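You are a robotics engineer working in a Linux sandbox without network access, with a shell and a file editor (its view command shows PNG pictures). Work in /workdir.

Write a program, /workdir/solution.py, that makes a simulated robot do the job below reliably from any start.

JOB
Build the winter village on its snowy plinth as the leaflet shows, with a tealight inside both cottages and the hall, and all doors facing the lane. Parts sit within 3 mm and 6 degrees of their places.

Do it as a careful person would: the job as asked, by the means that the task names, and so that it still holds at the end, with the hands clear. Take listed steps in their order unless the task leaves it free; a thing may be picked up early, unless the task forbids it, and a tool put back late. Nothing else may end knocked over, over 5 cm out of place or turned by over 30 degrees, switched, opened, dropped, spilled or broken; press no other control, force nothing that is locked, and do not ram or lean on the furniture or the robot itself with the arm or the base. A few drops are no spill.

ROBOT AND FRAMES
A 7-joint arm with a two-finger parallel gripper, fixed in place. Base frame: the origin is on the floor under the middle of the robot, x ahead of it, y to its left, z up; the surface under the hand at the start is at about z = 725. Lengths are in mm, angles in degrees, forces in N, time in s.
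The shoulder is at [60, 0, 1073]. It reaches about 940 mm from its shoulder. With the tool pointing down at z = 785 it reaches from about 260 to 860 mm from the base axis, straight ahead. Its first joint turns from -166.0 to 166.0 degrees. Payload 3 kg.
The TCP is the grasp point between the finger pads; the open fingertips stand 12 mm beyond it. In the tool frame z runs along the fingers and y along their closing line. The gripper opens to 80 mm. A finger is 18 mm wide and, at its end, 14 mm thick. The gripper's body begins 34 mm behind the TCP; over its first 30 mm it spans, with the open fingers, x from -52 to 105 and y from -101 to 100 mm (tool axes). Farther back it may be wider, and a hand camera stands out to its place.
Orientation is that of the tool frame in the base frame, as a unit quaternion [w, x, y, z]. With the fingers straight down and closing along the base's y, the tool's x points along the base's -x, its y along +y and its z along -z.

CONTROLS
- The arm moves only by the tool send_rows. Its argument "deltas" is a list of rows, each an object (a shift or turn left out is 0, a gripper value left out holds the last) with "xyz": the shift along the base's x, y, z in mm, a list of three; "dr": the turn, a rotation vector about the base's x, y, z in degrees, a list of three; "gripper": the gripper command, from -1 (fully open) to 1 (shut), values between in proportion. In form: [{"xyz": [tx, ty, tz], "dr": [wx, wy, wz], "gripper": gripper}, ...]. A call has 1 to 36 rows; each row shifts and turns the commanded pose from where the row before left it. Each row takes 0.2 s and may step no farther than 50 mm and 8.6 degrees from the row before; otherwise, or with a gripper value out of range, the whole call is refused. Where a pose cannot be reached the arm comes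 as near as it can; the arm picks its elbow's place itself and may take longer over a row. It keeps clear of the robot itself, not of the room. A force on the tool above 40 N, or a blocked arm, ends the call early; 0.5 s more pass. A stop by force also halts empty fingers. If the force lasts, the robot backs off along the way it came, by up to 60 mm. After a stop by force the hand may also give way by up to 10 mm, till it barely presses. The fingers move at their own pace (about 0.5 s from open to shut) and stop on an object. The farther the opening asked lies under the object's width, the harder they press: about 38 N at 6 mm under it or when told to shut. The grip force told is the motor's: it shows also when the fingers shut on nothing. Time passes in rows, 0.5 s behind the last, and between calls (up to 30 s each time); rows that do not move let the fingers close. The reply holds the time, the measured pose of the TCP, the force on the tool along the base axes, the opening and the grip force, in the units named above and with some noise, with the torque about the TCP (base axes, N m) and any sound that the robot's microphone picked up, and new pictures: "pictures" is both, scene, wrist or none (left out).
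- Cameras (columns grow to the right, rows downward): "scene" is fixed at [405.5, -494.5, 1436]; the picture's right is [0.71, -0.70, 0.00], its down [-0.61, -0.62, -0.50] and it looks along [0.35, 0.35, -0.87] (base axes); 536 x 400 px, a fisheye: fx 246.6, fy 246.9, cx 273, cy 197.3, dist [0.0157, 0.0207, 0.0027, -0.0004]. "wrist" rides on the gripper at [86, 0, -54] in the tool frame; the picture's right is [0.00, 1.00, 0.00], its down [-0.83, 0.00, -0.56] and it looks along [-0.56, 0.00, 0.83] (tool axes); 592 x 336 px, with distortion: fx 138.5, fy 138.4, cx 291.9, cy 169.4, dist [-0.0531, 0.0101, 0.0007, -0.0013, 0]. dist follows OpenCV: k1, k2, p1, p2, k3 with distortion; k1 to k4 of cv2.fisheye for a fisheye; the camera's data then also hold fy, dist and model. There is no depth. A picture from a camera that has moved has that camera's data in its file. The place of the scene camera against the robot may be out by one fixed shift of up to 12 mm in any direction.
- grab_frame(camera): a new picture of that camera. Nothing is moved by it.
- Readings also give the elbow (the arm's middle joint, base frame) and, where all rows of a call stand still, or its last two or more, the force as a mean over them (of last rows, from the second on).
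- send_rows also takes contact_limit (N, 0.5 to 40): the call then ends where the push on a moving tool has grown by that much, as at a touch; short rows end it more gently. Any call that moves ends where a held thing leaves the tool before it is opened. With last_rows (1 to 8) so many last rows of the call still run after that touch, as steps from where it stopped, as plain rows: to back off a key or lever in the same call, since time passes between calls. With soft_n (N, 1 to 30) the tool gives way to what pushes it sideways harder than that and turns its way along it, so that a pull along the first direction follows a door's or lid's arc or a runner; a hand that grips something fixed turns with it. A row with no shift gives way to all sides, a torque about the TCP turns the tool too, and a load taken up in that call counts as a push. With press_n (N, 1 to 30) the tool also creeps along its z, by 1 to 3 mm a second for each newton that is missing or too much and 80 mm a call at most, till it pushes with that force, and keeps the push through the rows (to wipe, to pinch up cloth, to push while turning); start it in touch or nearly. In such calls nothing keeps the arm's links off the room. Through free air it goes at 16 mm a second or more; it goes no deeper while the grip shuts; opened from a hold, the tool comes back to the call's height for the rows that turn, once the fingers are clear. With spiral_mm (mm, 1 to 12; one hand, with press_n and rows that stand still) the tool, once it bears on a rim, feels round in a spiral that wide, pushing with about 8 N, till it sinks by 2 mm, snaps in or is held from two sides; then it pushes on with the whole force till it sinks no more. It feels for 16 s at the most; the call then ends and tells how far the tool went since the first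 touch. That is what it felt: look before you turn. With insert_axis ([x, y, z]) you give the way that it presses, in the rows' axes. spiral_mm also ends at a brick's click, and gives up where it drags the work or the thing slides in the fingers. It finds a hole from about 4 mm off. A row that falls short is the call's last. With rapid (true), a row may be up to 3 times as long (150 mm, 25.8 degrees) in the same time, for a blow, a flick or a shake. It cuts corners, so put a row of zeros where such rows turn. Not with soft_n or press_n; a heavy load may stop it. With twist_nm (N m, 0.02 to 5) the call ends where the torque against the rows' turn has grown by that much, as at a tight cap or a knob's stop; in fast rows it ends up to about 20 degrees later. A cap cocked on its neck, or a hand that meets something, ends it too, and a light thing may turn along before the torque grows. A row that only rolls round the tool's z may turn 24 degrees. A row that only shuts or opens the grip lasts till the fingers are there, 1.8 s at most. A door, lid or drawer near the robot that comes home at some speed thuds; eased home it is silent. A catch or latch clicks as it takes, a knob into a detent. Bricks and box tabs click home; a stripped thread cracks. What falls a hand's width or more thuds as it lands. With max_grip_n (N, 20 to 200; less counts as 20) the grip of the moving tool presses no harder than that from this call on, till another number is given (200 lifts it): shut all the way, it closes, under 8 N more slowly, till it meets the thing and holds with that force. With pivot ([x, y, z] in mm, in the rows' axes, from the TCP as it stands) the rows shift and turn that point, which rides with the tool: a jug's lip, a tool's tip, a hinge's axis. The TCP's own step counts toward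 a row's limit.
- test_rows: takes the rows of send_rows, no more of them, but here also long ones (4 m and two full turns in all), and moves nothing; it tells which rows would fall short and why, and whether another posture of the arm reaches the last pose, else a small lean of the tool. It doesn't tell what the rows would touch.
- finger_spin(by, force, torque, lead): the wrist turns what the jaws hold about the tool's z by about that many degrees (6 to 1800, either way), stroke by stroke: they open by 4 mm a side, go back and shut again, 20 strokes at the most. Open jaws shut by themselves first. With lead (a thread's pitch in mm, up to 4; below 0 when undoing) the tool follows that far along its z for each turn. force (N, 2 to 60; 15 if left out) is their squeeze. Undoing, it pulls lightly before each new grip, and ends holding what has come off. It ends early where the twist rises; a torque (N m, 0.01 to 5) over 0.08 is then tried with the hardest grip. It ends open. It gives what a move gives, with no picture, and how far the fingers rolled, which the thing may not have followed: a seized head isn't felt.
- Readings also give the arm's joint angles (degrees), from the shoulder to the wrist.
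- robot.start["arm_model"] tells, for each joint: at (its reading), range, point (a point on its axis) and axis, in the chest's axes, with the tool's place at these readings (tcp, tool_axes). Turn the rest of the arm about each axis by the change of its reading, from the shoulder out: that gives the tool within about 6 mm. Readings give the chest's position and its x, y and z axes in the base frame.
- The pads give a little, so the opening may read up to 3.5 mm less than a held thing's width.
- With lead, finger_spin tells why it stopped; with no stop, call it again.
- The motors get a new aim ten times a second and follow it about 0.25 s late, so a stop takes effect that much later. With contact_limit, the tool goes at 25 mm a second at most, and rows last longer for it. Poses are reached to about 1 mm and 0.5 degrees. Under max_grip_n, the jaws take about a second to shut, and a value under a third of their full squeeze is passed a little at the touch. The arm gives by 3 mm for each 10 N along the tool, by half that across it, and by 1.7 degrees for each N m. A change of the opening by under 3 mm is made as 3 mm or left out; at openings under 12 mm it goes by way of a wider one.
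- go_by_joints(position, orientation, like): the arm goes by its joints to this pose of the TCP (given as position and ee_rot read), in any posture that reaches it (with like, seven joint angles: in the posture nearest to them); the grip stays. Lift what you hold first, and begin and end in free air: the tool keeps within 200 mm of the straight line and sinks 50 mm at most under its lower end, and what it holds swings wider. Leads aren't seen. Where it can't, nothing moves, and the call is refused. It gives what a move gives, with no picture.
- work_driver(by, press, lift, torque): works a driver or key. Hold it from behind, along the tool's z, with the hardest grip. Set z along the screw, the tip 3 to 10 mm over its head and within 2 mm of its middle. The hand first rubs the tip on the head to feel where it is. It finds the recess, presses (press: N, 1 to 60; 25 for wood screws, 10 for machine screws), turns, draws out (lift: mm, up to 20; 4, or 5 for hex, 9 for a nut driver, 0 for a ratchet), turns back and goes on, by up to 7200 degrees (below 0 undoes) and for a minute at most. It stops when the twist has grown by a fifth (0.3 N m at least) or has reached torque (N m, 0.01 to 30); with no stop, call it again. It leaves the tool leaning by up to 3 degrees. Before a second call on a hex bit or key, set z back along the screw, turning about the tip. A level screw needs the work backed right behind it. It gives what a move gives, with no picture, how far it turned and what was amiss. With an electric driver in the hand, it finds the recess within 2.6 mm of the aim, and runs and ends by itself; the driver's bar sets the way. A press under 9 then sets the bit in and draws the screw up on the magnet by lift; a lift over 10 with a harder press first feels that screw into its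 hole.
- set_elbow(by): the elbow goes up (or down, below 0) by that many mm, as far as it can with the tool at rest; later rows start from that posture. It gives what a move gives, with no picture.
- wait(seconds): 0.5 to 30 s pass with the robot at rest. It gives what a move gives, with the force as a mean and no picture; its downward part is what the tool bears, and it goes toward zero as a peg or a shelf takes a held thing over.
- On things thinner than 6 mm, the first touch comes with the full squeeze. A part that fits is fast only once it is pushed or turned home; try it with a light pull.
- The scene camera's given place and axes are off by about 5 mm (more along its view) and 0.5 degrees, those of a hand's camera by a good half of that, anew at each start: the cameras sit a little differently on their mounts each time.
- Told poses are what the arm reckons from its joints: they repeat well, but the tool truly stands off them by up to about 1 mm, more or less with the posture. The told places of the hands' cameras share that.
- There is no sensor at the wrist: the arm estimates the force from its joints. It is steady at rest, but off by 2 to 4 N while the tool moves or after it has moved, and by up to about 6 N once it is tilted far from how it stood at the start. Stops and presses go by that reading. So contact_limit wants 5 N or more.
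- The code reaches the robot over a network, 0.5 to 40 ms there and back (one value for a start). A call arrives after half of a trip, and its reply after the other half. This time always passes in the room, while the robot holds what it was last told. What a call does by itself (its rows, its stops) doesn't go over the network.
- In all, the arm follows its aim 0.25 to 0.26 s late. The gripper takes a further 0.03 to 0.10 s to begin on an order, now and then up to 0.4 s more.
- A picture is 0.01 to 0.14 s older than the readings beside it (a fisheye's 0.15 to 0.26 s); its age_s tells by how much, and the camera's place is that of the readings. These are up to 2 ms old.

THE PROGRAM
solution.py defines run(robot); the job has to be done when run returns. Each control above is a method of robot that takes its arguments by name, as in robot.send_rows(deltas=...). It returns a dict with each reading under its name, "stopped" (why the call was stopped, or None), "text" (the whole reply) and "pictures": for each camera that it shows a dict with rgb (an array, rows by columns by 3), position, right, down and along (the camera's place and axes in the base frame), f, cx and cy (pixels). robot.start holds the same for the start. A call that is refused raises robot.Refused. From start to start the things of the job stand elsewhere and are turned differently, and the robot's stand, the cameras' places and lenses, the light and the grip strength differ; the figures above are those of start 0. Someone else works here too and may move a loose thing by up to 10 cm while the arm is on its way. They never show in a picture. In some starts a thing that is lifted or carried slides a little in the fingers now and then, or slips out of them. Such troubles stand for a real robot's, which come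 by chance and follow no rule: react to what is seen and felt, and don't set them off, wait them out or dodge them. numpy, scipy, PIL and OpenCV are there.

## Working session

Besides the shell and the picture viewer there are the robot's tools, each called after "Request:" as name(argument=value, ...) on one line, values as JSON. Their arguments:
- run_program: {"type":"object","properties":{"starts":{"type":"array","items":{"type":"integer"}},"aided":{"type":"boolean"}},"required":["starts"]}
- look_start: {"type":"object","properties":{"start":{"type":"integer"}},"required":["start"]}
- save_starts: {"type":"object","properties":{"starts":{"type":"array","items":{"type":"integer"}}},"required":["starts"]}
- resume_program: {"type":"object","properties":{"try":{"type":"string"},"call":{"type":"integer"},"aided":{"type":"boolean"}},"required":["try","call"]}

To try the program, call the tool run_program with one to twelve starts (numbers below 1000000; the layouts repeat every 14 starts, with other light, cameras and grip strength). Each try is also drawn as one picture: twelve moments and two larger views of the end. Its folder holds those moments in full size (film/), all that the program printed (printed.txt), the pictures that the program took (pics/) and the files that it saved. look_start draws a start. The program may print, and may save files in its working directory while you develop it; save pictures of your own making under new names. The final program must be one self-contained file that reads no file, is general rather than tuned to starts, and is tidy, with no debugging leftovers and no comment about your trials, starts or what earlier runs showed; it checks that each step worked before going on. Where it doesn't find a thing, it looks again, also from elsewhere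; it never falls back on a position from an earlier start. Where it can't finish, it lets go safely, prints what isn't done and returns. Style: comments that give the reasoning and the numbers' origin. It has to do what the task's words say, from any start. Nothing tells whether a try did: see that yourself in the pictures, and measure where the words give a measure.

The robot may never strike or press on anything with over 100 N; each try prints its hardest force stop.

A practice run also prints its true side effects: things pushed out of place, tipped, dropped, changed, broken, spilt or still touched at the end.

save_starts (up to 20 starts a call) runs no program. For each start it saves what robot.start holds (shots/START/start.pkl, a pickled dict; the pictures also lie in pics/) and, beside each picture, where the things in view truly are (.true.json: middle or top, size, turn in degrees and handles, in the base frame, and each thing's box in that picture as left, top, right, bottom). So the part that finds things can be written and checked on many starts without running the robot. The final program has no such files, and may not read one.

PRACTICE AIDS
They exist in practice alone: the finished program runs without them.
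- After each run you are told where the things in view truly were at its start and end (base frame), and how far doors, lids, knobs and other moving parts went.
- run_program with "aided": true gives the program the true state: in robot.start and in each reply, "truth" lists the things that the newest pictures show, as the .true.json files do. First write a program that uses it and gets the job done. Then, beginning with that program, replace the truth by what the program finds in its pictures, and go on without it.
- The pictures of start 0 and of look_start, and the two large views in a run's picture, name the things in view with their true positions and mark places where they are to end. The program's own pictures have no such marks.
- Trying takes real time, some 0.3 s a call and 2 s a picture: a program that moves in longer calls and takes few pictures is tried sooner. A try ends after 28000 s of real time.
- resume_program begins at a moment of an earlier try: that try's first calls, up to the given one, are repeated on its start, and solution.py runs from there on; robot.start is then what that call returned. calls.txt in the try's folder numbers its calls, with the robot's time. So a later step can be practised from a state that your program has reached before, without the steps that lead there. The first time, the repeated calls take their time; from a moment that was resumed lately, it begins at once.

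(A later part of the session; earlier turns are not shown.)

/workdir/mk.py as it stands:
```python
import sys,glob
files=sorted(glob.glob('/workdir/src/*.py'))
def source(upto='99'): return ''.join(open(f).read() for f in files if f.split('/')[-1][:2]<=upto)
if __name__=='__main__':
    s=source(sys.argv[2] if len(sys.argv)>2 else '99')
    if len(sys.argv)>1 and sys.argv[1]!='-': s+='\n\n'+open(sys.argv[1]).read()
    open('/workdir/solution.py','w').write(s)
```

```bash
cd /workdir; cat src/60_plan.py; cat x_stat.py
```

```text
# --------------------------------------------------------------------------------------- grips

LEANS = (0, 12, -12, 24, -24, 35, -35, 45, -45)
PAD = np.array([[x, 0, z] for x in np.arange(-8.5, 9) for z in np.arange(-9.5, 12)])    # a point per mm^2
TIPS = rectangle(18, 0, 12)
SLIDE = 6.0             # a grip should outlast the part's sliding down by so much
FALLEN = 25.0           # from this tilt on, a part is stood up before it is carried to its seat
ENTRY = 30.0            # the hand goes so far along its fingers onto a part that does not stand

# A way to hold a part, with all the poses of the tool on it that the part's symmetry makes alike.
# rest is the part's pose over a spot on the table where the grip can set it down.
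Grip = collections.namedtuple('Grip', 'merit width poses rest', defaults=[np.eye(4)])


def opening(width):
    """Wide enough for the errors of a close look, without reaching far towards the neighbours."""
    return min(width + 12, FULL_GAP)


def release(width):
    """Enough to let go of a part. The jaws get to an opening under 12 only by way of a wider one."""
    return float(np.clip(width + 6, 13, FULL_GAP))


def hand_at(tool, gap):
    return [Thing(fingers(round(gap)), tool), Thing(HAND_BODY, tool)]


def entry_to(tool, part):
    """The pose from which the hand goes onto a part; it comes down to that pose from above."""
    return backed(tool, ENTRY if tilt_of(part.pose) > 5 else 0)


def firmness(faces, lean, spots):
    """How well pads with this lean hold the faces (up to 1), for spots of the TCP; x runs along the faces."""
    x, _, z = np.moveaxis(carry(tool_frame(lean=lean), PAD) + spots[:, None], -1, 0)
    # A turned part is touched along a line, which the pads' give widens to a few millimetres.
    touch, after = ((np.abs(x) <= max(faces.run, 3)) & (height >= faces.bottom) & (height <= faces.top)
                    for height in (z, z + SLIDE))
    middle = (x * touch).sum(axis=1) / np.maximum(touch.sum(axis=1), 1)
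    merit = (np.sqrt(touch.mean(axis=1)) + np.sqrt(after.mean(axis=1))) / 2
    merit -= np.abs(middle) / 80 + np.abs(middle - spots[:, 0]) / 60
    return np.where(touch.sum(axis=1) >= 30, merit, 0)


def awkwardness(faces):
    """A wide grip leaves the open fingers little room, and one off the middle lets the part sag."""
    return 0.3 * (faces.width > 70) + abs(faces.aside) / 120


def fits_on(kind, tool, width):
    """Whether the hand, at this pose on a part or a little deeper, touches it with nothing but the pads' faces."""
    part = Thing(kind, frame())
    return (Thing(HAND_BODY, tool).gap_to(part, 5) > 4
            and all(hand_at(backed(tool, way), width + 4)[0].gap_to(part, 2) > 1.5 for way in (0, -3)))


@functools.cache
def grips(kind):
    """The ways to hold a kind of part so that it can be set into its seat, the best first."""
    found, repeat = [], 360 if kind.front else kind.period or 15
    for faces, lean in itertools.product(kind.faces, LEANS):
        shifts = (0, -0.6 * faces.run, 0.6 * faces.run) if faces.run > 15 else (0, -4, 4)
        heights = np.arange(kind.tips[0], kind.tips[1] + 0.5)[::-1] - carry(tool_frame(lean=lean), TIPS)[:, 2].min()
        for first, shift in itertools.product([yaw for yaw in faces.yaws if yaw < faces.yaws[0] + repeat], shifts):
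            spots, options = np.array([[shift, faces.aside, height] for height in heights]), []
            for merit, spot in zip(firmness(faces, lean, spots), spots):
                # A lower grip has less room round it, so it is kept only if it holds better.
                tool = tool_frame(spot, 0, lean)
                if (merit > (options[-1][0] + 0.005 if options else 0.2)
                        and fits_on(kind, frame(yaw=first) @ tool, faces.width)):
                    options.append((merit, tool))
            for merit, tool in options[::-4]:
                poses = [frame(yaw=yaw) @ tool for yaw in range(first, first + 360, repeat)]
                # A leaning hand strains the wrist.
                found.append(Grip(merit - abs(lean) / 120 - awkwardness(faces), faces.width, poses))
    return sorted(found, key=lambda grip: -grip.merit)


def on_the_mat(kind, pose):
    """The pose, shifted so that the part rests on the origin."""
    part = Thing(kind, pose)
    return nudge(pose, -np.r_[part.middle[:2], part.bottom])


def resting(kind, tool, lean, limit, width):
    """The pose nearest to upright in which a part can be set down with the hand clear of the table.

    tool is the hand's pose on the part and lean its lean there; over the table it leans up to limit.
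    """
    for leaning in np.clip(lean, -limit, limit) * np.linspace(1, 0, 16):
        rest = on_the_mat(kind, nudge(frame(), np.r_[0, 0, 0, (lean - leaning) * tool[:3, 1]]))
        pads, body = hand_at(rest @ tool, opening(width))
        if pads.bottom > 2 and body.bottom > 7:
            break
    return rest


def toppled(kind, rest, push):
    """The tilt at which a part ends if it is let go in a pose, and pushed by some degrees the wrong way."""
    up, tilts = rest[2, :3], np.radians(np.arange(181))
    ups = np.outer(np.cos(tilts), (0, 0, 1)) + np.outer(np.sin(tilts), unit(up * (1, 1, 0) + (1e-6, 0, 0)))
    heights = ((kind.centroid - kind.shape.corners) @ ups.T).max(axis=0)
    tilt = min(round(tilt_of(rest)) + push, 179)
    way = 1 if heights[tilt + 1] < heights[tilt] else -1
    while 0 <= tilt + way <= 180 and heights[tilt + way] < heights[tilt]:
        tilt += way
    return tilt


def fallen_grips(part, table):
    """The ways to take a fallen part with the closing line level, each with the hand's lean on the part."""
    for faces in part.kind.faces:
        # A thin part that lies flat leaves the pads only a narrow band between itself and the table.
        step = 2.0 if faces.run > 5 else 1.0
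        spots = np.array([[x, faces.aside, z] for x in np.arange(-faces.run - 12, faces.run + 12.1, step)
                          for z in np.arange(faces.bottom - 9, faces.top + 10, step)])
        for yaw, lean in itertools.product(faces.yaws, (*LEANS, 30, -30)):
            side = part.pose @ frame(yaw=yaw)
            if abs(side[2, 1]) > (0.5 if part.kind.period else 0.135):
                continue
            lean = wrap(lean + np.degrees(np.arctan2(-side[2, 0], side[2, 2])))
            pads = hand_at(side @ tool_frame(lean=lean), opening(faces.width))[0]
            tips = carry(side, spots)[:, 2] - side[2, 3] + pads.bottom - table.pose[2, 3]
            merits, least, count = firmness(faces, lean, spots), 1.8, 0
            # Of equally firm spots, the one nearer to the part's top leaves the hand more room.
            for index in np.argsort(-merits - spots[:, 2] / 500):
                if merits[index] < 0.1 or tips[index] < least or count == 3:
                    continue
                tool = frame(yaw=yaw) @ tool_frame(spots[index], 0, lean)
                if (Thing(pads.shape, part.pose @ tool).gap_to(table.plinth, 2) == 2
                        and all(fits_on(part.kind, backed(tool, way), faces.width) for way in (0, 10, 20, ENTRY))):
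                    yield Grip(merits[index] - awkwardness(faces), faces.width, [tool]), lean
                    # Higher spots are offered too, in case the part lies on something.
                    least, count = tips[index] + 1.5 * (1 + count), count + 1


def righting_grips(part, table):
    """The ways to turn a fallen part about the closing line so that it comes to rest nearer to upright."""
    found = []
    for grip, lean in fallen_grips(part, table) if tilt_of(part.pose) > FALLEN else ():
        # The arm gets to a steeper lean in few places, so that is the second choice, and a near thing the last.
        for limit, push, lack in ((46, 7, 0), (60, 7, 0.2), (60, 2, 0.5)):
            rest = resting(part.kind, grip.poses[0], lean, limit, grip.width)
            end = toppled(part.kind, rest, push)
            if end < tilt_of(part.pose) - 20:
                lack += (end + abs(tilt_of(rest) - end)) / 100
                found.append(grip._replace(merit=grip.merit - lack, rest=rest))
                break
    return sorted(found, key=lambda grip: -grip.merit)


def shifting_grips(part, table):
    """The ways to take a part elsewhere: upright if it about stands, else as it lies."""
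    if tilt_of(part.pose) <= FALLEN:
        return grips(part.kind)
    found = [grip._replace(merit=grip.merit - (180 - tilt_of(part.pose @ grip.poses[0])) / 120,
                           rest=on_the_mat(part.kind, part.pose)) for grip, _ in fallen_grips(part, table)]
    return sorted(found, key=lambda grip: -grip.merit)


# ------------------------------------------------------------------------------------ planning

ROOM_WORTH = 0.6        # what ample room for the hand is worth against a full grip
SIDE_ROOM, HEADROOM = 14.0, 15.0    # beside and over things on the way; rows cut corners by half of that
PUSH = 30.0             # so far a part is pushed when the fingers cannot get round it
STRIDE = 25.0           # between the poses of a route, which the side room bridges

# The tool's pose on the part, and the part's pose on its seat (or, set aside, in the base frame).
Plan = collections.namedtuple('Plan', 'merit width grip turn')


class Relief:
    """How high things stand over each point of the table, widened by the room that is kept beside them."""

    CELL, CELLS = 4.0, 600

    def __init__(self, table, things, floor):
        self.into = invert(table.pose)
        heights = np.full((self.CELLS, self.CELLS), floor, np.float32)
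        for thing in things:
            points = carry(thing.pose, thing.shape.cloud(5))
            np.maximum.at(heights, self.cells(points), points[:, 2])
        width = 2 * round(SIDE_ROOM / self.CELL) + 1
        self.heights = cv2.dilate(heights, cv2.getStructuringElement(cv2.MORPH_ELLIPSE, (width, width)))
        places = (np.arange(self.CELLS) - self.CELLS // 2) * self.CELL
        # Behind the mat stands the wall. What stands on the next table is unknown, so it is given a wide berth.
        self.heights[np.abs(places) > table.size[0] / 2 + 100] = floor + 100
        self.heights[:, places > table.size[1] / 2 - 10] = 5000

    def cells(self, points):
        cells = (points @ self.into[:2, :3].T + self.into[:2, 3]) / self.CELL + self.CELLS // 2
        return tuple(np.moveaxis(cells.astype(int).clip(0, self.CELLS - 1), -1, 0))

    def under(self, points):
        return self.heights[self.cells(points)]


class Planner:
    """Chooses grips and ways that keep the hand off everything on and behind the table."""

    def __init__(self, table, kinematics):
        self.table, self.kinematics = table, kinematics
        self.chance = np.random.default_rng(0)
        self.whim = 0.0         # the say that chance has in choosing grips and spots, so that no failure repeats itself
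        # The tool's yaw against the arm's plane when the last joint is in the middle of its range.
        self.untwisted = -(kinematics.low[6] + kinematics.high[6]) / 2
        # The mat's far edge, where the wall stands, is found to about 10 mm.
        wall = Shape([(None, box(3000, 100, -100, 1500, y=table.size[1] / 2 + 40))], spacing=500)
        top = Shape([(None, box(3000, 3000, -100, 0))], spacing=500)
        self.bounds = [Thing(wall, table.pose), Thing(top, table.pose)]

    def room(self, tool, gap, things, care=1.0, margins=(1.5, 4)):
        """How freely the hand stands: 1 with ample room, 0 where it might touch.

        care scales what counts as ample, and margins are the least for the fingers and for the body.
        """
        room = 1.0
        for piece, least, more in zip(hand_at(tool, gap), margins, (5.5 * care, 12 * care)):
            for thing in (*things, *self.bounds):
                distance = piece.gap_to(thing, least + more)
                if least < distance < least + more:
                    # Heights are known better than places, so less is needed underneath.
                    distance = max(distance, Thing(piece.shape, raised(piece.pose, more)).gap_to(thing, least + more))
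                room = min(room, (distance - least) / more)
                if room <= 0:
                    return 0.0
        return room

    def reaches(self, tool, things, care=1.0):
        """Whether the arm gets to a pose with its forearm clear of things and of the table."""
        joints = self.kinematics.posture(tool, care)
        if joints is None:
            return False
        # The arm's own choice of its elbow's place shifts the forearm a little.
        balls, least = self.kinematics.forearm(joints), FOREARM + 5 + 10 * care
        return all(thing.shape.distance(carry(invert(thing.pose), balls)).min() > least
                   for thing in (*things, self.bounds[1]) if thing.top > balls[:, 2].min() - least)

    def twist(self, tool):
        """About how far the last joint is from the middle of its range."""
        return wrap(yaw_of(tool) - self.kinematics.azimuth(tool[:3, 3]) - self.untwisted)

    def best_pose(self, part, grip, gap, things, care, dislike):
        """Of a grip's poses on a part, the best that the arm reaches, after what it lacks; or None."""
        rated = []
        for pose in grip.poses:
            tool = part.pose @ pose
            room = self.room(tool, gap, things, care)
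            if room > 0 and tilt_of(part.pose) > 5:
                room = min(room, self.room(entry_to(tool, part), gap, things, care))
            if room > 0 and (lack := dislike(tool)) < np.inf:
                rated.append((lack + ROOM_WORTH * (1 - room) + 0.05 * (self.twist(tool) / 150) ** 2, pose))
        for lack, pose in sorted(rated, key=lambda entry: entry[0]):
            tool = part.pose @ pose
            way = (tool, raised(entry_to(tool, part), 65), raised(entry_to(tool, part), 130))
            if all(self.reaches(stop, things) for stop in way):
                return lack, pose
        return None

    def picking(self, part, grip, things, failed):
        def dislike(tool):
            # A pose that has failed is disliked, and so is one in which the camera cannot see the part.
            # After a second failure it is ruled out.
            repeats = sum(np.linalg.norm(step_between(tool, pose) * np.repeat([1, 0.5], 3)) < 10 for pose in failed)
            hidden = any(thing.hides(tool[None, :3, 3], carry(tool, CAMERA_PLACE)) for thing in things)
            return 0.3 * (repeats + hidden) + self.chance.uniform(0, self.whim) if repeats < 2 else np.inf

        return self.best_pose(part, grip, opening(grip.width), things, 1.0, dislike)

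    def can_take(self, part, things):
        """Whether things leave the hand some way to take a part that stands."""
        return any(self.picking(part, grip, things, ()) for grip in grips(part.kind))

    def obstructs(self, thing, part, grip):
        """Whether a thing keeps the hand or the forearm from a part, at the first pose of a grip."""
< truncated lines 279-349 >
            rests = (pose for pose in self.rests(part.kind, grip, tool, others)
                     if tilt_of(pose) > 1 or self.can_take(Thing(part.kind, pose), village))
            for pose in itertools.islice(rests, 24):
                goal = raised(pose @ grip.poses[0], HEADROOM)
                if suits(pose) and self.route(tool, goal, grip.width, others, self.table.pose[2, 3], load):
                    return Plan(merit, grip.width, grip.poses[0], pose)
        return None

    def pushing(self, part, heading):
        """Poses in which the shut fingers stand 7 mm behind a part, to push it along a heading."""
        behind, across = frame(part.middle, heading), frame(yaw=self.kinematics.azimuth(part.middle))[:3, 1]
        rear = carry(invert(behind), part.corners)[:, 0].min()
        # Pointing away from the robot, the fingers reach farther out.
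        for lean, turn in itertools.product((0, 25, 45), ANY_SIDE):
            tool = nudge(tool_frame(carry(behind, [rear, 0, 0]), heading + turn), np.r_[0, 0, 0, -lean * across])
            if self.kinematics.posture(tool) is None:
                continue
            tool = raised(tool, part.bottom - hand_at(tool, 0)[0].bottom)
            for aside, height in itertools.product((0, 18, -18, 36, -36), range(4, 36, 3)):
                starts = (nudge(tool, behind[:3, :3] @ (-back, aside, height)) for back in range(15, 60, 3))
                yield from itertools.islice((start for start in starts if all(
                    piece.gap_to(part, 6) == 6 for piece in hand_at(start, 0))), 1)

    def plan_push(self, part, things):
        """The first and last pose of shut fingers that push a part to where it has more room; or None."""
        others, ways = [thing for thing in things if thing is not part], []
        for heading in range(0, 360, 15):
            way = frame(yaw=heading)[:3, 0]
            # Lifted a little, the part does not count as meeting what it rests on.
            moved = [Thing(part.kind, nudge(part.pose, share * PUSH * way + (0, 0, 3))) for share in (0.3, 0.6, 1)]
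            gaps = [min(thing.gap_to(other, 2 * PUSH) for other in others) for thing in moved]
            # A part that is near the end of the arm's reach or near the mat's edge has to come away from there.
            before, after = (max(thing.distance_to(self.kinematics.shoulder) - 760,
                                 60 - self.table.inside(thing.middle), 0) for thing in (part, moved[-1]))
            if min(gaps) > 0 and after <= max(before - 8, 0):
                ways.append((gaps[-1] - 2 * after + self.chance.uniform(0, 8), heading, way))
        for _, heading, way in sorted(ways, key=lambda entry: -entry[0]):
            for start in self.pushing(part, heading):
                poses = [nudge(start, distance * way) for distance in np.linspace(0, PUSH + 7, 4)]
                if (any(hand_at(pose, 0)[0].gap_to(part, 1) < 0 for pose in poses[:-1])
                        and all(self.room(pose, 0, others) for pose in poses)
                        and all(self.reaches(pose, things) for pose in (start, poses[-1], raised(start, 100)))):
                    return start, poses[-1]
        return None

    def route(self, start, goal, gap, things, floor, load=None):
        """Poses from over start to over goal that keep the hand over floor and off things; or None."""
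        return Router(self, start, goal, gap, things, floor, load).best_route()


class Router:
    """Seeks the cheapest way between two poses of the tool.

    A way is a list of stops that hold x, y, the twist, and the tool's tilt as a rotation vector; the
    heights follow from the relief. A load (given in the tool's frame) goes as low and as far from
    the table's edges as can be, so that neither it nor anything else comes to harm if it slips.
    """

    def __init__(self, planner, start, goal, gap, things, floor, load):
        self.planner, self.kinematics, self.things, self.load = planner, planner.kinematics, things, load
        self.relief = Relief(planner.table, things, floor)
        self.heights = start[2, 3], goal[2, 3]
        self.first, self.last = (np.r_[tool[:2, 3], planner.twist(tool), Rotation.from_matrix(
            (frame(yaw=-yaw_of(tool)) @ tool @ tool_frame())[:3, :3]).as_rotvec(True)] for tool in (start, goal))
        self.cloud = np.vstack([HAND_BODY.cloud(16), fingers(round(gap)).cloud(7)]
                               + ([carry(load.pose, load.shape.cloud(7))] if load else []))

    def ways(self):
        """Straight or by one point, and with the hand's turn timed variously."""
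        first, last = self.first, self.last
        yield [first, last]
        low, high = sorted(self.kinematics.azimuth(stop) for stop in (first, last))
        points = [carry(frame(self.kinematics.shoulder, azimuth), [radius, 0, 0])[:2]
                  for radius in range(340, 781, 70) for azimuth in np.arange(low - 12, high + 20, 4000 / radius)]
        for point in [first[:2], last[:2], *points]:
            before, after = np.linalg.norm(point - first[:2]) + 1, np.linalg.norm(point - last[:2]) + 1
            for shares in ((before / (before + after),), (0, 1), (0,), (1,)):
                stops = [np.r_[point, first[2:] + share * (last - first)[2:]] for share in shares]
                yield [first, *stops, last]
                if np.abs([first[3:], last[3:]]).max() > 15 and shares[0] == 0:
                    # A leaning tool cannot be turned all round everywhere.
                    yield [first, *(stop * (1, 1, 1, 0, 0, 0) for stop in stops), last]

    @staticmethod
    def strides(stops):
        """How many rows each leg of a way takes."""
        legs = np.diff(stops, axis=0)
        return np.maximum(np.linalg.norm(legs[:, :2], axis=1) / STRIDE, np.linalg.norm(legs[:, 2:], axis=1) / 7)

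    def rated(self, stops):
        """The cost of a way, and its poses."""
        legs = [np.linspace(first, last, int(count) + 2)[1:]
                for first, last, count in zip(stops, stops[1:], self.strides(stops))]
        rows = np.vstack([stops[0], *legs])
        yaws = rows[:, 2] + self.kinematics.azimuth(rows.T) + self.planner.untwisted
        poses = np.tile(np.eye(4), (len(rows), 1, 1))
        poses[:, :3, :3] = (Rotation.from_euler('z', yaws[:, None], True)
                            * Rotation.from_rotvec(rows[:, 3:], True)).as_matrix() @ tool_frame()[:3, :3]
        poses[:, :2, 3] = rows[:, :2]
        points = carry_all(poses, self.cloud)
        needs = np.pad((self.relief.under(points) - points[..., 2]).max(axis=1) + HEADROOM, 1, 'edge')
        least = np.linspace(*self.heights, len(rows))
        least[1:-1] *= self.load is None
        poses[:, 2, 3] = heights = np.max([needs[:-2], needs[1:-1], needs[2:], least], axis=0)
        costs = 1 + np.abs(np.diff(heights, prepend=self.heights[0])) / 45
        if self.load:
            corners = carry_all(poses, self.load.corners)
            falls = corners[..., 2].min(axis=1) - self.planner.table.pose[2, 3]
            margins = self.planner.table.inside(corners.mean(axis=1)) - falls / 2
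            costs *= (1 + (falls / 35) ** 2) * (1 + 6 * ramp(margins, 60, 0))
        return costs.sum() + abs(heights[-1] - self.heights[1]) / 45, poses

    def is_possible(self, poses):
        # Anything higher comes of a way that touches the wall.
        return (poses[:, 2, 3].max() < 1200
                and all(self.planner.reaches(pose, self.things, 0.5) for pose in poses[::-2]))

    def variations(self, stops, cost):
        """Ever cheaper ways that come of bending one by chance, each with its cost and poses."""
        chance, halfway = self.planner.chance, [np.mean(stops[:2], axis=0), np.mean(stops[-2:], axis=0)]
        stops = np.insert(stops, [1, len(stops) - 1], halfway, axis=0)
        for size in np.geomspace(60, 15, 400):
            trial, which = stops.copy(), chance.integers(len(stops) - 2)
            trial[1:-1][which:which + chance.integers(1, 4), :3] += chance.normal(0, size, 3)
            radii = np.linalg.norm(trial[1:-1, :2] - self.kinematics.shoulder[:2], axis=1)
            if np.abs(trial[1:-1, 2]).max() < 150 and 320 < radii.min() and radii.max() < 790:
                lower, poses = self.rated(trial)
                if lower < cost:
                    stops, cost = trial, lower
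                    yield cost, poses

    def best_route(self):
        waiting, best, route, bound = [], None, None, np.inf
        ways = sorted(self.ways(), key=lambda stops: self.strides(stops).sum())
        for number, stops in enumerate(ways):
            # No way costs less than its number of rows, so the best one so far bounds the search.
            if self.strides(stops).sum() < bound:
                waiting.append((*self.rated(stops), stops))
            if number % 40 == 0 or number == len(ways) - 1:
                for cost, poses, way in sorted(waiting, key=lambda entry: entry[0]):
                    if cost < bound and self.is_possible(poses):
                        best, route, bound = way, poses, cost
                waiting = []
        if best and self.load:
            better = [poses for _, poses in self.variations(best, bound)]
            route = next((poses for poses in better[::-2] if self.is_possible(poses)), route)
        return best and list(route)
import pickle, traceback, time, zlib
np.set_printoptions(suppress=True,precision=1,linewidth=200)
DBG=open('debug.txt','w'); LOG=open('log.pkl','wb')
def dbg(*a): print(*a,file=DBG,flush=True)
NAMES={'snowy plinth':PLINTH,'battery tealight':TEALIGHT,'red cottage':RED,'blue cottage':BLUE,'short snowy roof':SHORT_ROOF,'long snowy roof':LONG_ROOF,'cream church hall':HALL,'cream church tower':TOWER,'brown belfry':BELFRY,'teal spire':SPIRE,'green wooden fir':FIR,'black lamp post':LAMP,'brown picket fence':FENCE,'winter village leaflet':LEAFLET}
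class Spy:
    def __init__(s,robot): s.r=robot; s.start=robot.start; s.Refused=robot.Refused; s.n=0; s.extra=0; s.drop=None; s.tag=''; s.seen={}; pickle.dump(robot.start,LOG)
    def __getattr__(s,name):
        def call(**k):
            if s.n>CAP: raise RuntimeError('call cap')
            drop=s.drop is not None and name=='send_rows' and B.arm.grasp
            if drop:
                rows=[dict(x) for x in k['deltas']]; at_=int(s.drop*len(rows)); s.drop=None
                rows=rows[:at_+2]; rows[at_]['gripper']=float(np.clip(1-2*(B.arm.grasp+9)/80,-1,1))
                s.r.send_rows(deltas=rows); s.extra+=1; k=dict(deltas=[{'gripper':1.0}]); dbg('DROP',B.scene.hold.part.kind.name,at_,'call',s.n)
            try: r=getattr(s.r,name)(**k)
            except s.Refused as e:
                dbg('   [ REFUSED',name,str(e)[:150],']'); raise
            s.n+=1
            if drop: r['stopped']='dropped on purpose'
            sc=B.scene; state=None
            if r['pictures'] and sc.planner:
                state=dict(things=[(t.kind.name,t.pose.copy()) for t in sc.things],lost=[(t.kind.name,t.pose.copy()) for t in sc.lost],table=(sc.table.pose.copy(),sc.table.size,sc.table.cast),hold=sc.hold and (sc.hold.part.kind.name,sc.hold.pose.copy()))
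            pickle.dump((name,dict(k,tag=s.tag,state=state),r),LOG); LOG.flush()
            extra=[l for l in r['text'].split('\n') if l.split(':')[0] not in ('t','position','ee_rot','wrist_force','wrist_torque','finger_gap','finger_force','joint angles','elbow','chest position','chest axes','truth') and 'pics/' not in l and 'joints allow' not in l and not l.startswith('truth') and 'mean' not in l and 'stops so far' not in l and not l.startswith('stopped') and 'max_grip' not in l and 'grip presses' not in l]
            if (r['stopped'] and 'as was asked' not in r['stopped']) or extra: dbg('   [',s.n,name,'t',r['t'],(r['stopped'] or '')[:70],extra,r['position'],r['wrist_force'],r['finger_gap'],']')
            return r
        return call
def lean(p): return round(np.degrees(np.arctan2(*((frame(yaw=-yaw_of(p))@p)[[0,2],2]*(1,-1)))))
def true_of(reply,thing,far=40):
    c=[t for t in reply.get('truth',[]) if NAMES.get(t['name']) is thing.kind]
    if not c: return None
    t=min(c,key=lambda t:np.linalg.norm(np.array(t['centre'])-thing.middle))
    return t if np.linalg.norm(np.array(t['centre'])-thing.middle)<far else None
def err(thing,far=40):
    t=true_of(B.arm.reply,thing,far)
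    if t is None: return 'no truth'
    P=360 if thing.kind.front else thing.kind.period
    return f"err {thing.middle-t['centre']} yaw {((yaw_of(thing.pose)-t['yaw']+P/2)%P-P/2 if P else 0):.1f} tilt {tilt_of(thing.pose):.0f}/{t['tilt']}"
def at(): return f'call {B.arm.robot.n} t {B.arm.reply["t"]}'
def wrapm(cls,name,after=None,before=None):
    f=getattr(cls,name)
    def g(self,*a,**k):
        if before: before(self,*a)
        r=f(self,*a,**k)
        if after: after(self,r,*a)
        return r
    setattr(cls,name,g)
wrapm(Scene,'survey',lambda s,r,turn:dbg('survey',len(s.loose),'level',round(s.level,2),'mount',step_between(s.arm.camera.told_mount,s.arm.camera.mount).round(2).tolist(),'plinth',err(s.plinth)))
wrapm(Builder,'pick',lambda b,r,part,plan:dbg(f' pick {part.kind.name} {at()} merit {plan.merit:.2f} lean {lean(plan.grip)} h {plan.grip[2,3]:.0f} gap {b.arm.gap} of {plan.width}',err(part)))
wrapm(Builder,'place',lambda b,r,step,turn:dbg(f' placed {step.name} {at()} off',step_between(b.scene.seat(step),b.scene.built[step.name].pose)[:3],err(b.scene.built[step.name])))
wrapm(Builder,'set_down',lambda b,r,pose:dbg(f' ASIDE {at()}',pose[:3,3],'tilt',round(tilt_of(pose))))
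wrapm(Builder,'inspect',lambda b,r:dbg(' INSPECTED',at(),len(b.scene.built)))
wrapm(Scene,'lose',lambda s,r,part:dbg('  LOST',part.kind.name,part.middle,at(),err(part,250)))
wrapm(Scene,'add',lambda s,r,part,*v:s.arm.robot.n>40 and dbg('  FOUND',part.kind.name,part.middle,at(),err(part,250)))
def followed(h,r,view):
    d=step_between(h.first,h.pose)
    if np.abs(d).max()>2: dbg('  SLID',h.part.kind.name,at(),d,err(h.part))
wrapm(Scene,'seek',lambda s,r,lost,views,spots:dbg('  SOUGHT',lost.kind.name,at(),len(views),r[0].middle,'merit',round(r[1],2),err(r[0],250)))
CAP=1400; DROPS=0; DROPPED=collections.Counter()
def maybe_drop(arm,route):
    h=B.scene.hold
    if h and h.is_known and len(route)>3 and DROPPED[h.part.kind]<1 and RNG.random()<DROPS:
        arm.robot.drop=RNG.random()*.95; DROPPED[h.part.kind]+=1
wrapm(Arm,'follow',before=maybe_drop)
wrapm(Hold,'follow',followed)
def sb(self,msg): Exception.__init__(self,msg); dbg('SETBACK',msg,at(),B.arm.reply['position'],B.arm.gap)
Setback.__init__=sb
def run(robot):
    global B,RNG
    RNG=np.random.default_rng(zlib.crc32(robot.start['pictures']['wrist']['rgb'].tobytes()))
    spy=Spy(robot); t0=time.process_time(); B=Builder(spy)
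    try: print(main(B))
    except Exception: traceback.print_exc(file=DBG); print('CRASH')
    print('cpu',round(time.process_time()-t0),'built',len(B.scene.built),'calls',spy.n,'+',spy.extra)
def main(b): return b.build()
```

```bash
cd /workdir; sed 's/CAP=1400/CAP=345/' x_stat.py > x_cap.py; python mk.py x_cap.py; cat t27.py
```

```text
import sys
exec(open('dev.py').read())
KINDS={s.kind.name:s.kind for s in STEPS}; KINDS.update(plinth=PLINTH,leaflet=LEAFLET)
def log_some(run,upto):
    import re,ast
    d=glob.glob(f'/workdir/runs/{run}')[0]; f=open(d+'/log.pkl','rb'); st=pickle.load(f); L=[None]
    while len(L)<=upto:
        try: L.append(pickle.load(f))
        except Exception: break
    cam=Camera(st); m=re.search(r'mount (\[.*?\])',open(d+'/debug.txt').read())
    if m: cam.mount=nudge(cam.told_mount,np.array(ast.literal_eval(m.group(1))))
    return st,L,cam
def things_at(L,i):
    s=L[i][1]['state']; return [Thing(KINDS[n],p) for n,p in s['things']] if s else []
def pic(L,cam,i,k=1,half=None,centre=None,marks=True):
    v=View(cam,L[i][2]); s=L[i][1]['state']; T=things_at(L,i)
    if s and s['hold']: T=T+[Thing(KINDS[s['hold'][0]],v.tool@s['hold'][1])]
    c=carry(v.tool,[0,0,20]) if centre is None else centre
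    im=overlay(v,[t for t in T if t.kind not in (PLINTH,LEAFLET) and marks],k,others=T,crop=half and (c,half)); cv2.putText(im,str(i),(3,14),0,.5,(0,255,255),1); return im
if __name__=='__main__':
    a,b=int(sys.argv[2]),int(sys.argv[3]); st,L,cam=log_some(sys.argv[1],b)
    P=[i for i in range(a,min(b+1,len(L))) if L[i][2]['pictures']]
    if len(sys.argv)>4 and 't' in sys.argv[4]:
        for i in range(a,min(b+1,len(L))):
            n,k,r=L[i]; print(i,n[:4],len(k.get('deltas',[])),'PIC' if r['pictures'] else '',k.get('contact_limit',''),r['t'],r['position'],round(yaw_of(told_pose(r))),r['wrist_force'],r['finger_gap'],r['finger_force'],(r['stopped'] or '')[:60])
    if len(sys.argv)>4 and 'w' in sys.argv[4]: tile([pic(L,cam,i,1,marks='n' not in sys.argv[4]) for i in P],2)
    else: tile([pic(L,cam,i,2,75,marks=len(sys.argv)<5 or 'n' not in sys.argv[4]) for i in P],4)
```

Request:
run_program(starts=[100], aided=true)

```text
start 100: the program ran to its end; ended at 574 s after 346 calls; force stops 0; side effects: village tower is still touched; picture: runs/040_start100/film.png
truly, at the start (base frame, mm): snowy plinth middle [392.0, -93.0, 736.0], turned 97.0 degrees; battery tealight middle [662.0, 41.0, 743.0], turned -67.0 degrees; red cottage middle [371.0, -421.0, 756.0], turned 96.0 degrees; short snowy roof middle [587.0, -627.0, 754.0], turned 124.0 degrees; battery tealight middle [618.0, -71.0, 743.0], turned 142.0 degrees; cream church hall middle [383.0, 416.0, 756.0], turned 144.0 degrees; long snowy roof middle [413.0, 281.0, 755.0], turned -26.0 degrees; battery tealight middle [661.0, -231.0, 743.0], turned 43.0 degrees; blue cottage middle [584.0, 152.0, 756.0], turned -20.0 degrees; short snowy roof middle [670.0, -442.0, 754.0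], turned 91.0 degrees; cream church tower middle [576.0, 373.0, 769.0], turned -59.0 degrees; brown belfry middle [296.0, 218.0, 744.0], turned 158.0 degrees; teal spire middle [531.0, 265.0, 756.0], turned 60.0 degrees; green wooden fir middle [543.0, -393.0, 762.0], turned -76.0 degrees; green wooden fir middle [454.0, -512.0, 762.0], turned -179.0 degrees; green wooden fir middle [564.0, -169.0, 762.0], turned 60.0 degrees
truly, at the end (base frame, mm): snowy plinth middle [392.0, -93.0, 736.0], turned 97.0 degrees; red cottage middle [373.0, -262.0, 771.0], turned 98.0 degrees; long snowy roof middle [337.0, -65.0, 825.0], turned -83.0 degrees; blue cottage middle [332.0, 68.0, 771.0], turned 97.0 degrees; short snowy roof middle [372.0, -262.0, 824.0], turned 98.0 degrees; cream church tower middle [351.0, -162.0, 795.0], turned 97.0 degrees; teal spire middle [531.0, 265.0, 756.0], turned 60.0 degrees; green wooden fir middle [543.0, -393.0, 762.0], turned -76.0 degrees; green wooden fir middle [454.0, -512.0, 762.0], turned -179.0 degrees; green wooden fir middle [564.0, -169.0, 762.0], turned 60.0 degrees; black lamp post middle [462.0, -430.0, 763.0], turned 148.0 degrees; black lamp post middle [592.0, 70.0, 763.0], turned -77.0 degrees; brown picket fence middle [371.0, -529.0, 744.0], turned -52.0 degrees
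Setback: it slipped in the fingers.
Seeking the tealight.
CRASH
cpu 96 built 9 calls 346 + 0
```

```bash
cd /workdir; cat > solution.py <<'E'
def run(robot):
    s = robot.start
    print(s['t'], s['position'], s['ee_rot'], s['joint angles'], s['elbow'], s['finger_gap'])
    r = robot.grab_frame(camera='scene')
    for t in r.get('truth', []):
        if 'tower' in t['name'] or 'belfry' in t['name']: print(t['name'], t['centre'], t.get('tilt'))
E
```

```text
(no output)
```

Request:
resume_program(try="039_start100", call=326, aided=true)

```text
start 100: the program ran to its end; ended at 556 s after 1 calls; force stops 0; side effects: none; picture: runs/041_start100/film.png
truly, at the start (base frame, mm): snowy plinth middle [392.0, -93.0, 736.0], turned 97.0 degrees; battery tealight middle [662.0, 41.0, 743.0], turned -67.0 degrees; red cottage middle [371.0, -421.0, 756.0], turned 96.0 degrees; short snowy roof middle [587.0, -627.0, 754.0], turned 124.0 degrees; battery tealight middle [618.0, -71.0, 743.0], turned 142.0 degrees; cream church hall middle [383.0, 416.0, 756.0], turned 144.0 degrees; long snowy roof middle [413.0, 281.0, 755.0], turned -26.0 degrees; battery tealight middle [661.0, -231.0, 743.0], turned 43.0 degrees; blue cottage middle [584.0, 152.0, 756.0], turned -20.0 degrees; short snowy roof middle [670.0, -442.0, 754.0], turned 91.0 degrees; cream church tower middle [576.0, 373.0, 769.0], turned -59.0 degrees; brown belfry middle [296.0, 218.0, 744.0], turned 158.0 degrees; teal spire middle [531.0, 265.0, 756.0], turned 60.0 degrees; green wooden fir middle [543.0, -393.0, 762.0], turned -76.0 degrees; green wooden fir middle [454.0, -512.0, 762.0], turned -179.0 degrees; green wooden fir middle [564.0, -169.0, 762.0], turned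 60.0 degrees
truly, at the end (base frame, mm): snowy plinth middle [392.0, -93.0, 736.0], turned 97.0 degrees; red cottage middle [372.0, -262.0, 771.0], turned 97.0 degrees; short snowy roof middle [332.0, 68.0, 824.0], turned 97.0 degrees; cream church hall middle [338.0, -65.0, 771.0], turned 97.0 degrees; long snowy roof middle [338.0, -65.0, 825.0], turned -83.0 degrees; blue cottage middle [332.0, 68.0, 771.0], turned 97.0 degrees; short snowy roof middle [373.0, -262.0, 824.0], turned 98.0 degrees; cream church tower middle [350.0, -162.0, 784.0], turned 97.0 degrees; brown belfry middle [296.0, 218.0, 744.0], turned 158.0 degrees; teal spire middle [531.0, 265.0, 756.0], turned 60.0 degrees; green wooden fir middle [543.0, -393.0, 762.0], turned -76.0 degrees; green wooden fir middle [454.0, -512.0, 762.0], turned -179.0 degrees; green wooden fir middle [564.0, -169.0, 762.0], turned 60.0 degrees; black lamp post middle [462.0, -430.0, 763.0], turned 148.0 degrees; black lamp post middle [592.0, 70.0, 763.0], turned -77.0 degrees; brown picket fence middle [371.0, -529.0, 744.0], turned -52.0 degrees
556.2 [295.6, 218.3, 833.4] [0.002, -0.558, 0.83, -0.001] [9.9, -4.5, 36.2, 169.9, 10.8, 13.7, -32.3] [92.9, 55.0, 1393.1] 47.6
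cream church tower [350.0, -162.0, 784.0] 0
brown belfry [296.0, 218.0, 744.0] 0
```

```bash
cd /workdir; cat > solution.py <<'E'
def run(robot):
    s = robot.start
    print(s['text'][:900])
    r = robot.grab_frame(camera='scene')
    r2 = robot.grab_frame(camera='wrist')
    for t in r.get('truth', []) + r2.get('truth', []):
        if 'tower' in t['name'] or 'belfry' in t['name']: print(t['name'], t['centre'], t.get('tilt'))
E
ls runs/041_start100; cat runs/041_start100/calls.txt | tail -3
```

```text
calls.txt
film
film.png
pics
printed.txt
solution.py
325 553.8 s send_rows
326 556.2 s send_rows
327 556.2 s grab_frame
```

Request:
resume_program(try="039_start100", call=339, aided=true)

```text
start 100: the program ran to its end; ended at 576 s after 2 calls; force stops 0; side effects: village belfry is still touched; picture: runs/042_start100/film.png
truly, at the start (base frame, mm): snowy plinth middle [392.0, -93.0, 736.0], turned 97.0 degrees; battery tealight middle [662.0, 41.0, 743.0], turned -67.0 degrees; red cottage middle [371.0, -421.0, 756.0], turned 96.0 degrees; short snowy roof middle [587.0, -627.0, 754.0], turned 124.0 degrees; battery tealight middle [618.0, -71.0, 743.0], turned 142.0 degrees; cream church hall middle [383.0, 416.0, 756.0], turned 144.0 degrees; long snowy roof middle [413.0, 281.0, 755.0], turned -26.0 degrees; battery tealight middle [661.0, -231.0, 743.0], turned 43.0 degrees; blue cottage middle [584.0, 152.0, 756.0], turned -20.0 degrees; short snowy roof middle [670.0, -442.0, 754.0], turned 91.0 degrees; cream church tower middle [576.0, 373.0, 769.0], turned -59.0 degrees; brown belfry middle [296.0, 218.0, 744.0], turned 158.0 degrees; teal spire middle [531.0, 265.0, 756.0], turned 60.0 degrees; green wooden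 fir middle [543.0, -393.0, 762.0], turned -76.0 degrees; green wooden fir middle [454.0, -512.0, 762.0], turned -179.0 degrees; green wooden fir middle [564.0, -169.0, 762.0], turned 60.0 degrees
truly, at the end (base frame, mm): snowy plinth middle [392.0, -93.0, 736.0], turned 97.0 degrees; red cottage middle [372.0, -262.0, 771.0], turned 97.0 degrees; short snowy roof middle [332.0, 68.0, 824.0], turned 97.0 degrees; cream church hall middle [338.0, -65.0, 771.0], turned 97.0 degrees; long snowy roof middle [338.0, -65.0, 825.0], turned -83.0 degrees; blue cottage middle [332.0, 68.0, 771.0], turned 97.0 degrees; short snowy roof middle [373.0, -262.0, 824.0], turned 98.0 degrees; cream church tower middle [350.0, -162.0, 784.0], turned 97.0 degrees; brown belfry middle [525.0, 81.0, 772.0], turned 117.0 degrees; teal spire middle [531.0, 265.0, 756.0], turned 60.0 degrees; green wooden fir middle [543.0, -393.0, 762.0], turned -76.0 degrees; green wooden fir middle [454.0, -512.0, 762.0], turned -179.0 degrees; green wooden fir middle [564.0, -169.0, 762.0], turned 60.0 degrees; black lamp post middle [462.0, -430.0, 763.0], turned 148.0 degrees; black lamp post middle [592.0, 70.0, 763.0], turned -77.0 degrees; brown picket fence middle [371.0, -529.0, 744.0], turned -52.0 degrees
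t: 576.2
position: [524.7, 82.1, 774.2]
ee_rot: [0.0, -0.231, 0.973, -0.001]
wrist_force: [2.6, 0.8, -2.4]
wrist_torque: [-0.28, -0.02, -0.12]
finger_gap: 37.7
finger_force: 28.0
joint angles: [10.6, 23.6, -0.5, 141.0, 0.5, 15.4, -17.0]
elbow: [258.9, 37.0, 1329.1]
joints allow a turn about the tool's z of: [180.0, -240.0]
chest position: [-0.0, 0.0, 1072.9]
chest axes: [[1.0, 0.0, 0.0], [0.0, 1.0, 0.0], [0.0, 0.0, 1.0]]
cream church tower [350.0, -162.0, 784.0] 0
brown belfry [524.0, 81.0, 772.0] 0
cream church tower [350.0, -162.0, 784.0] 0
brown belfry [525.0, 81.0, 772.0] 0
```

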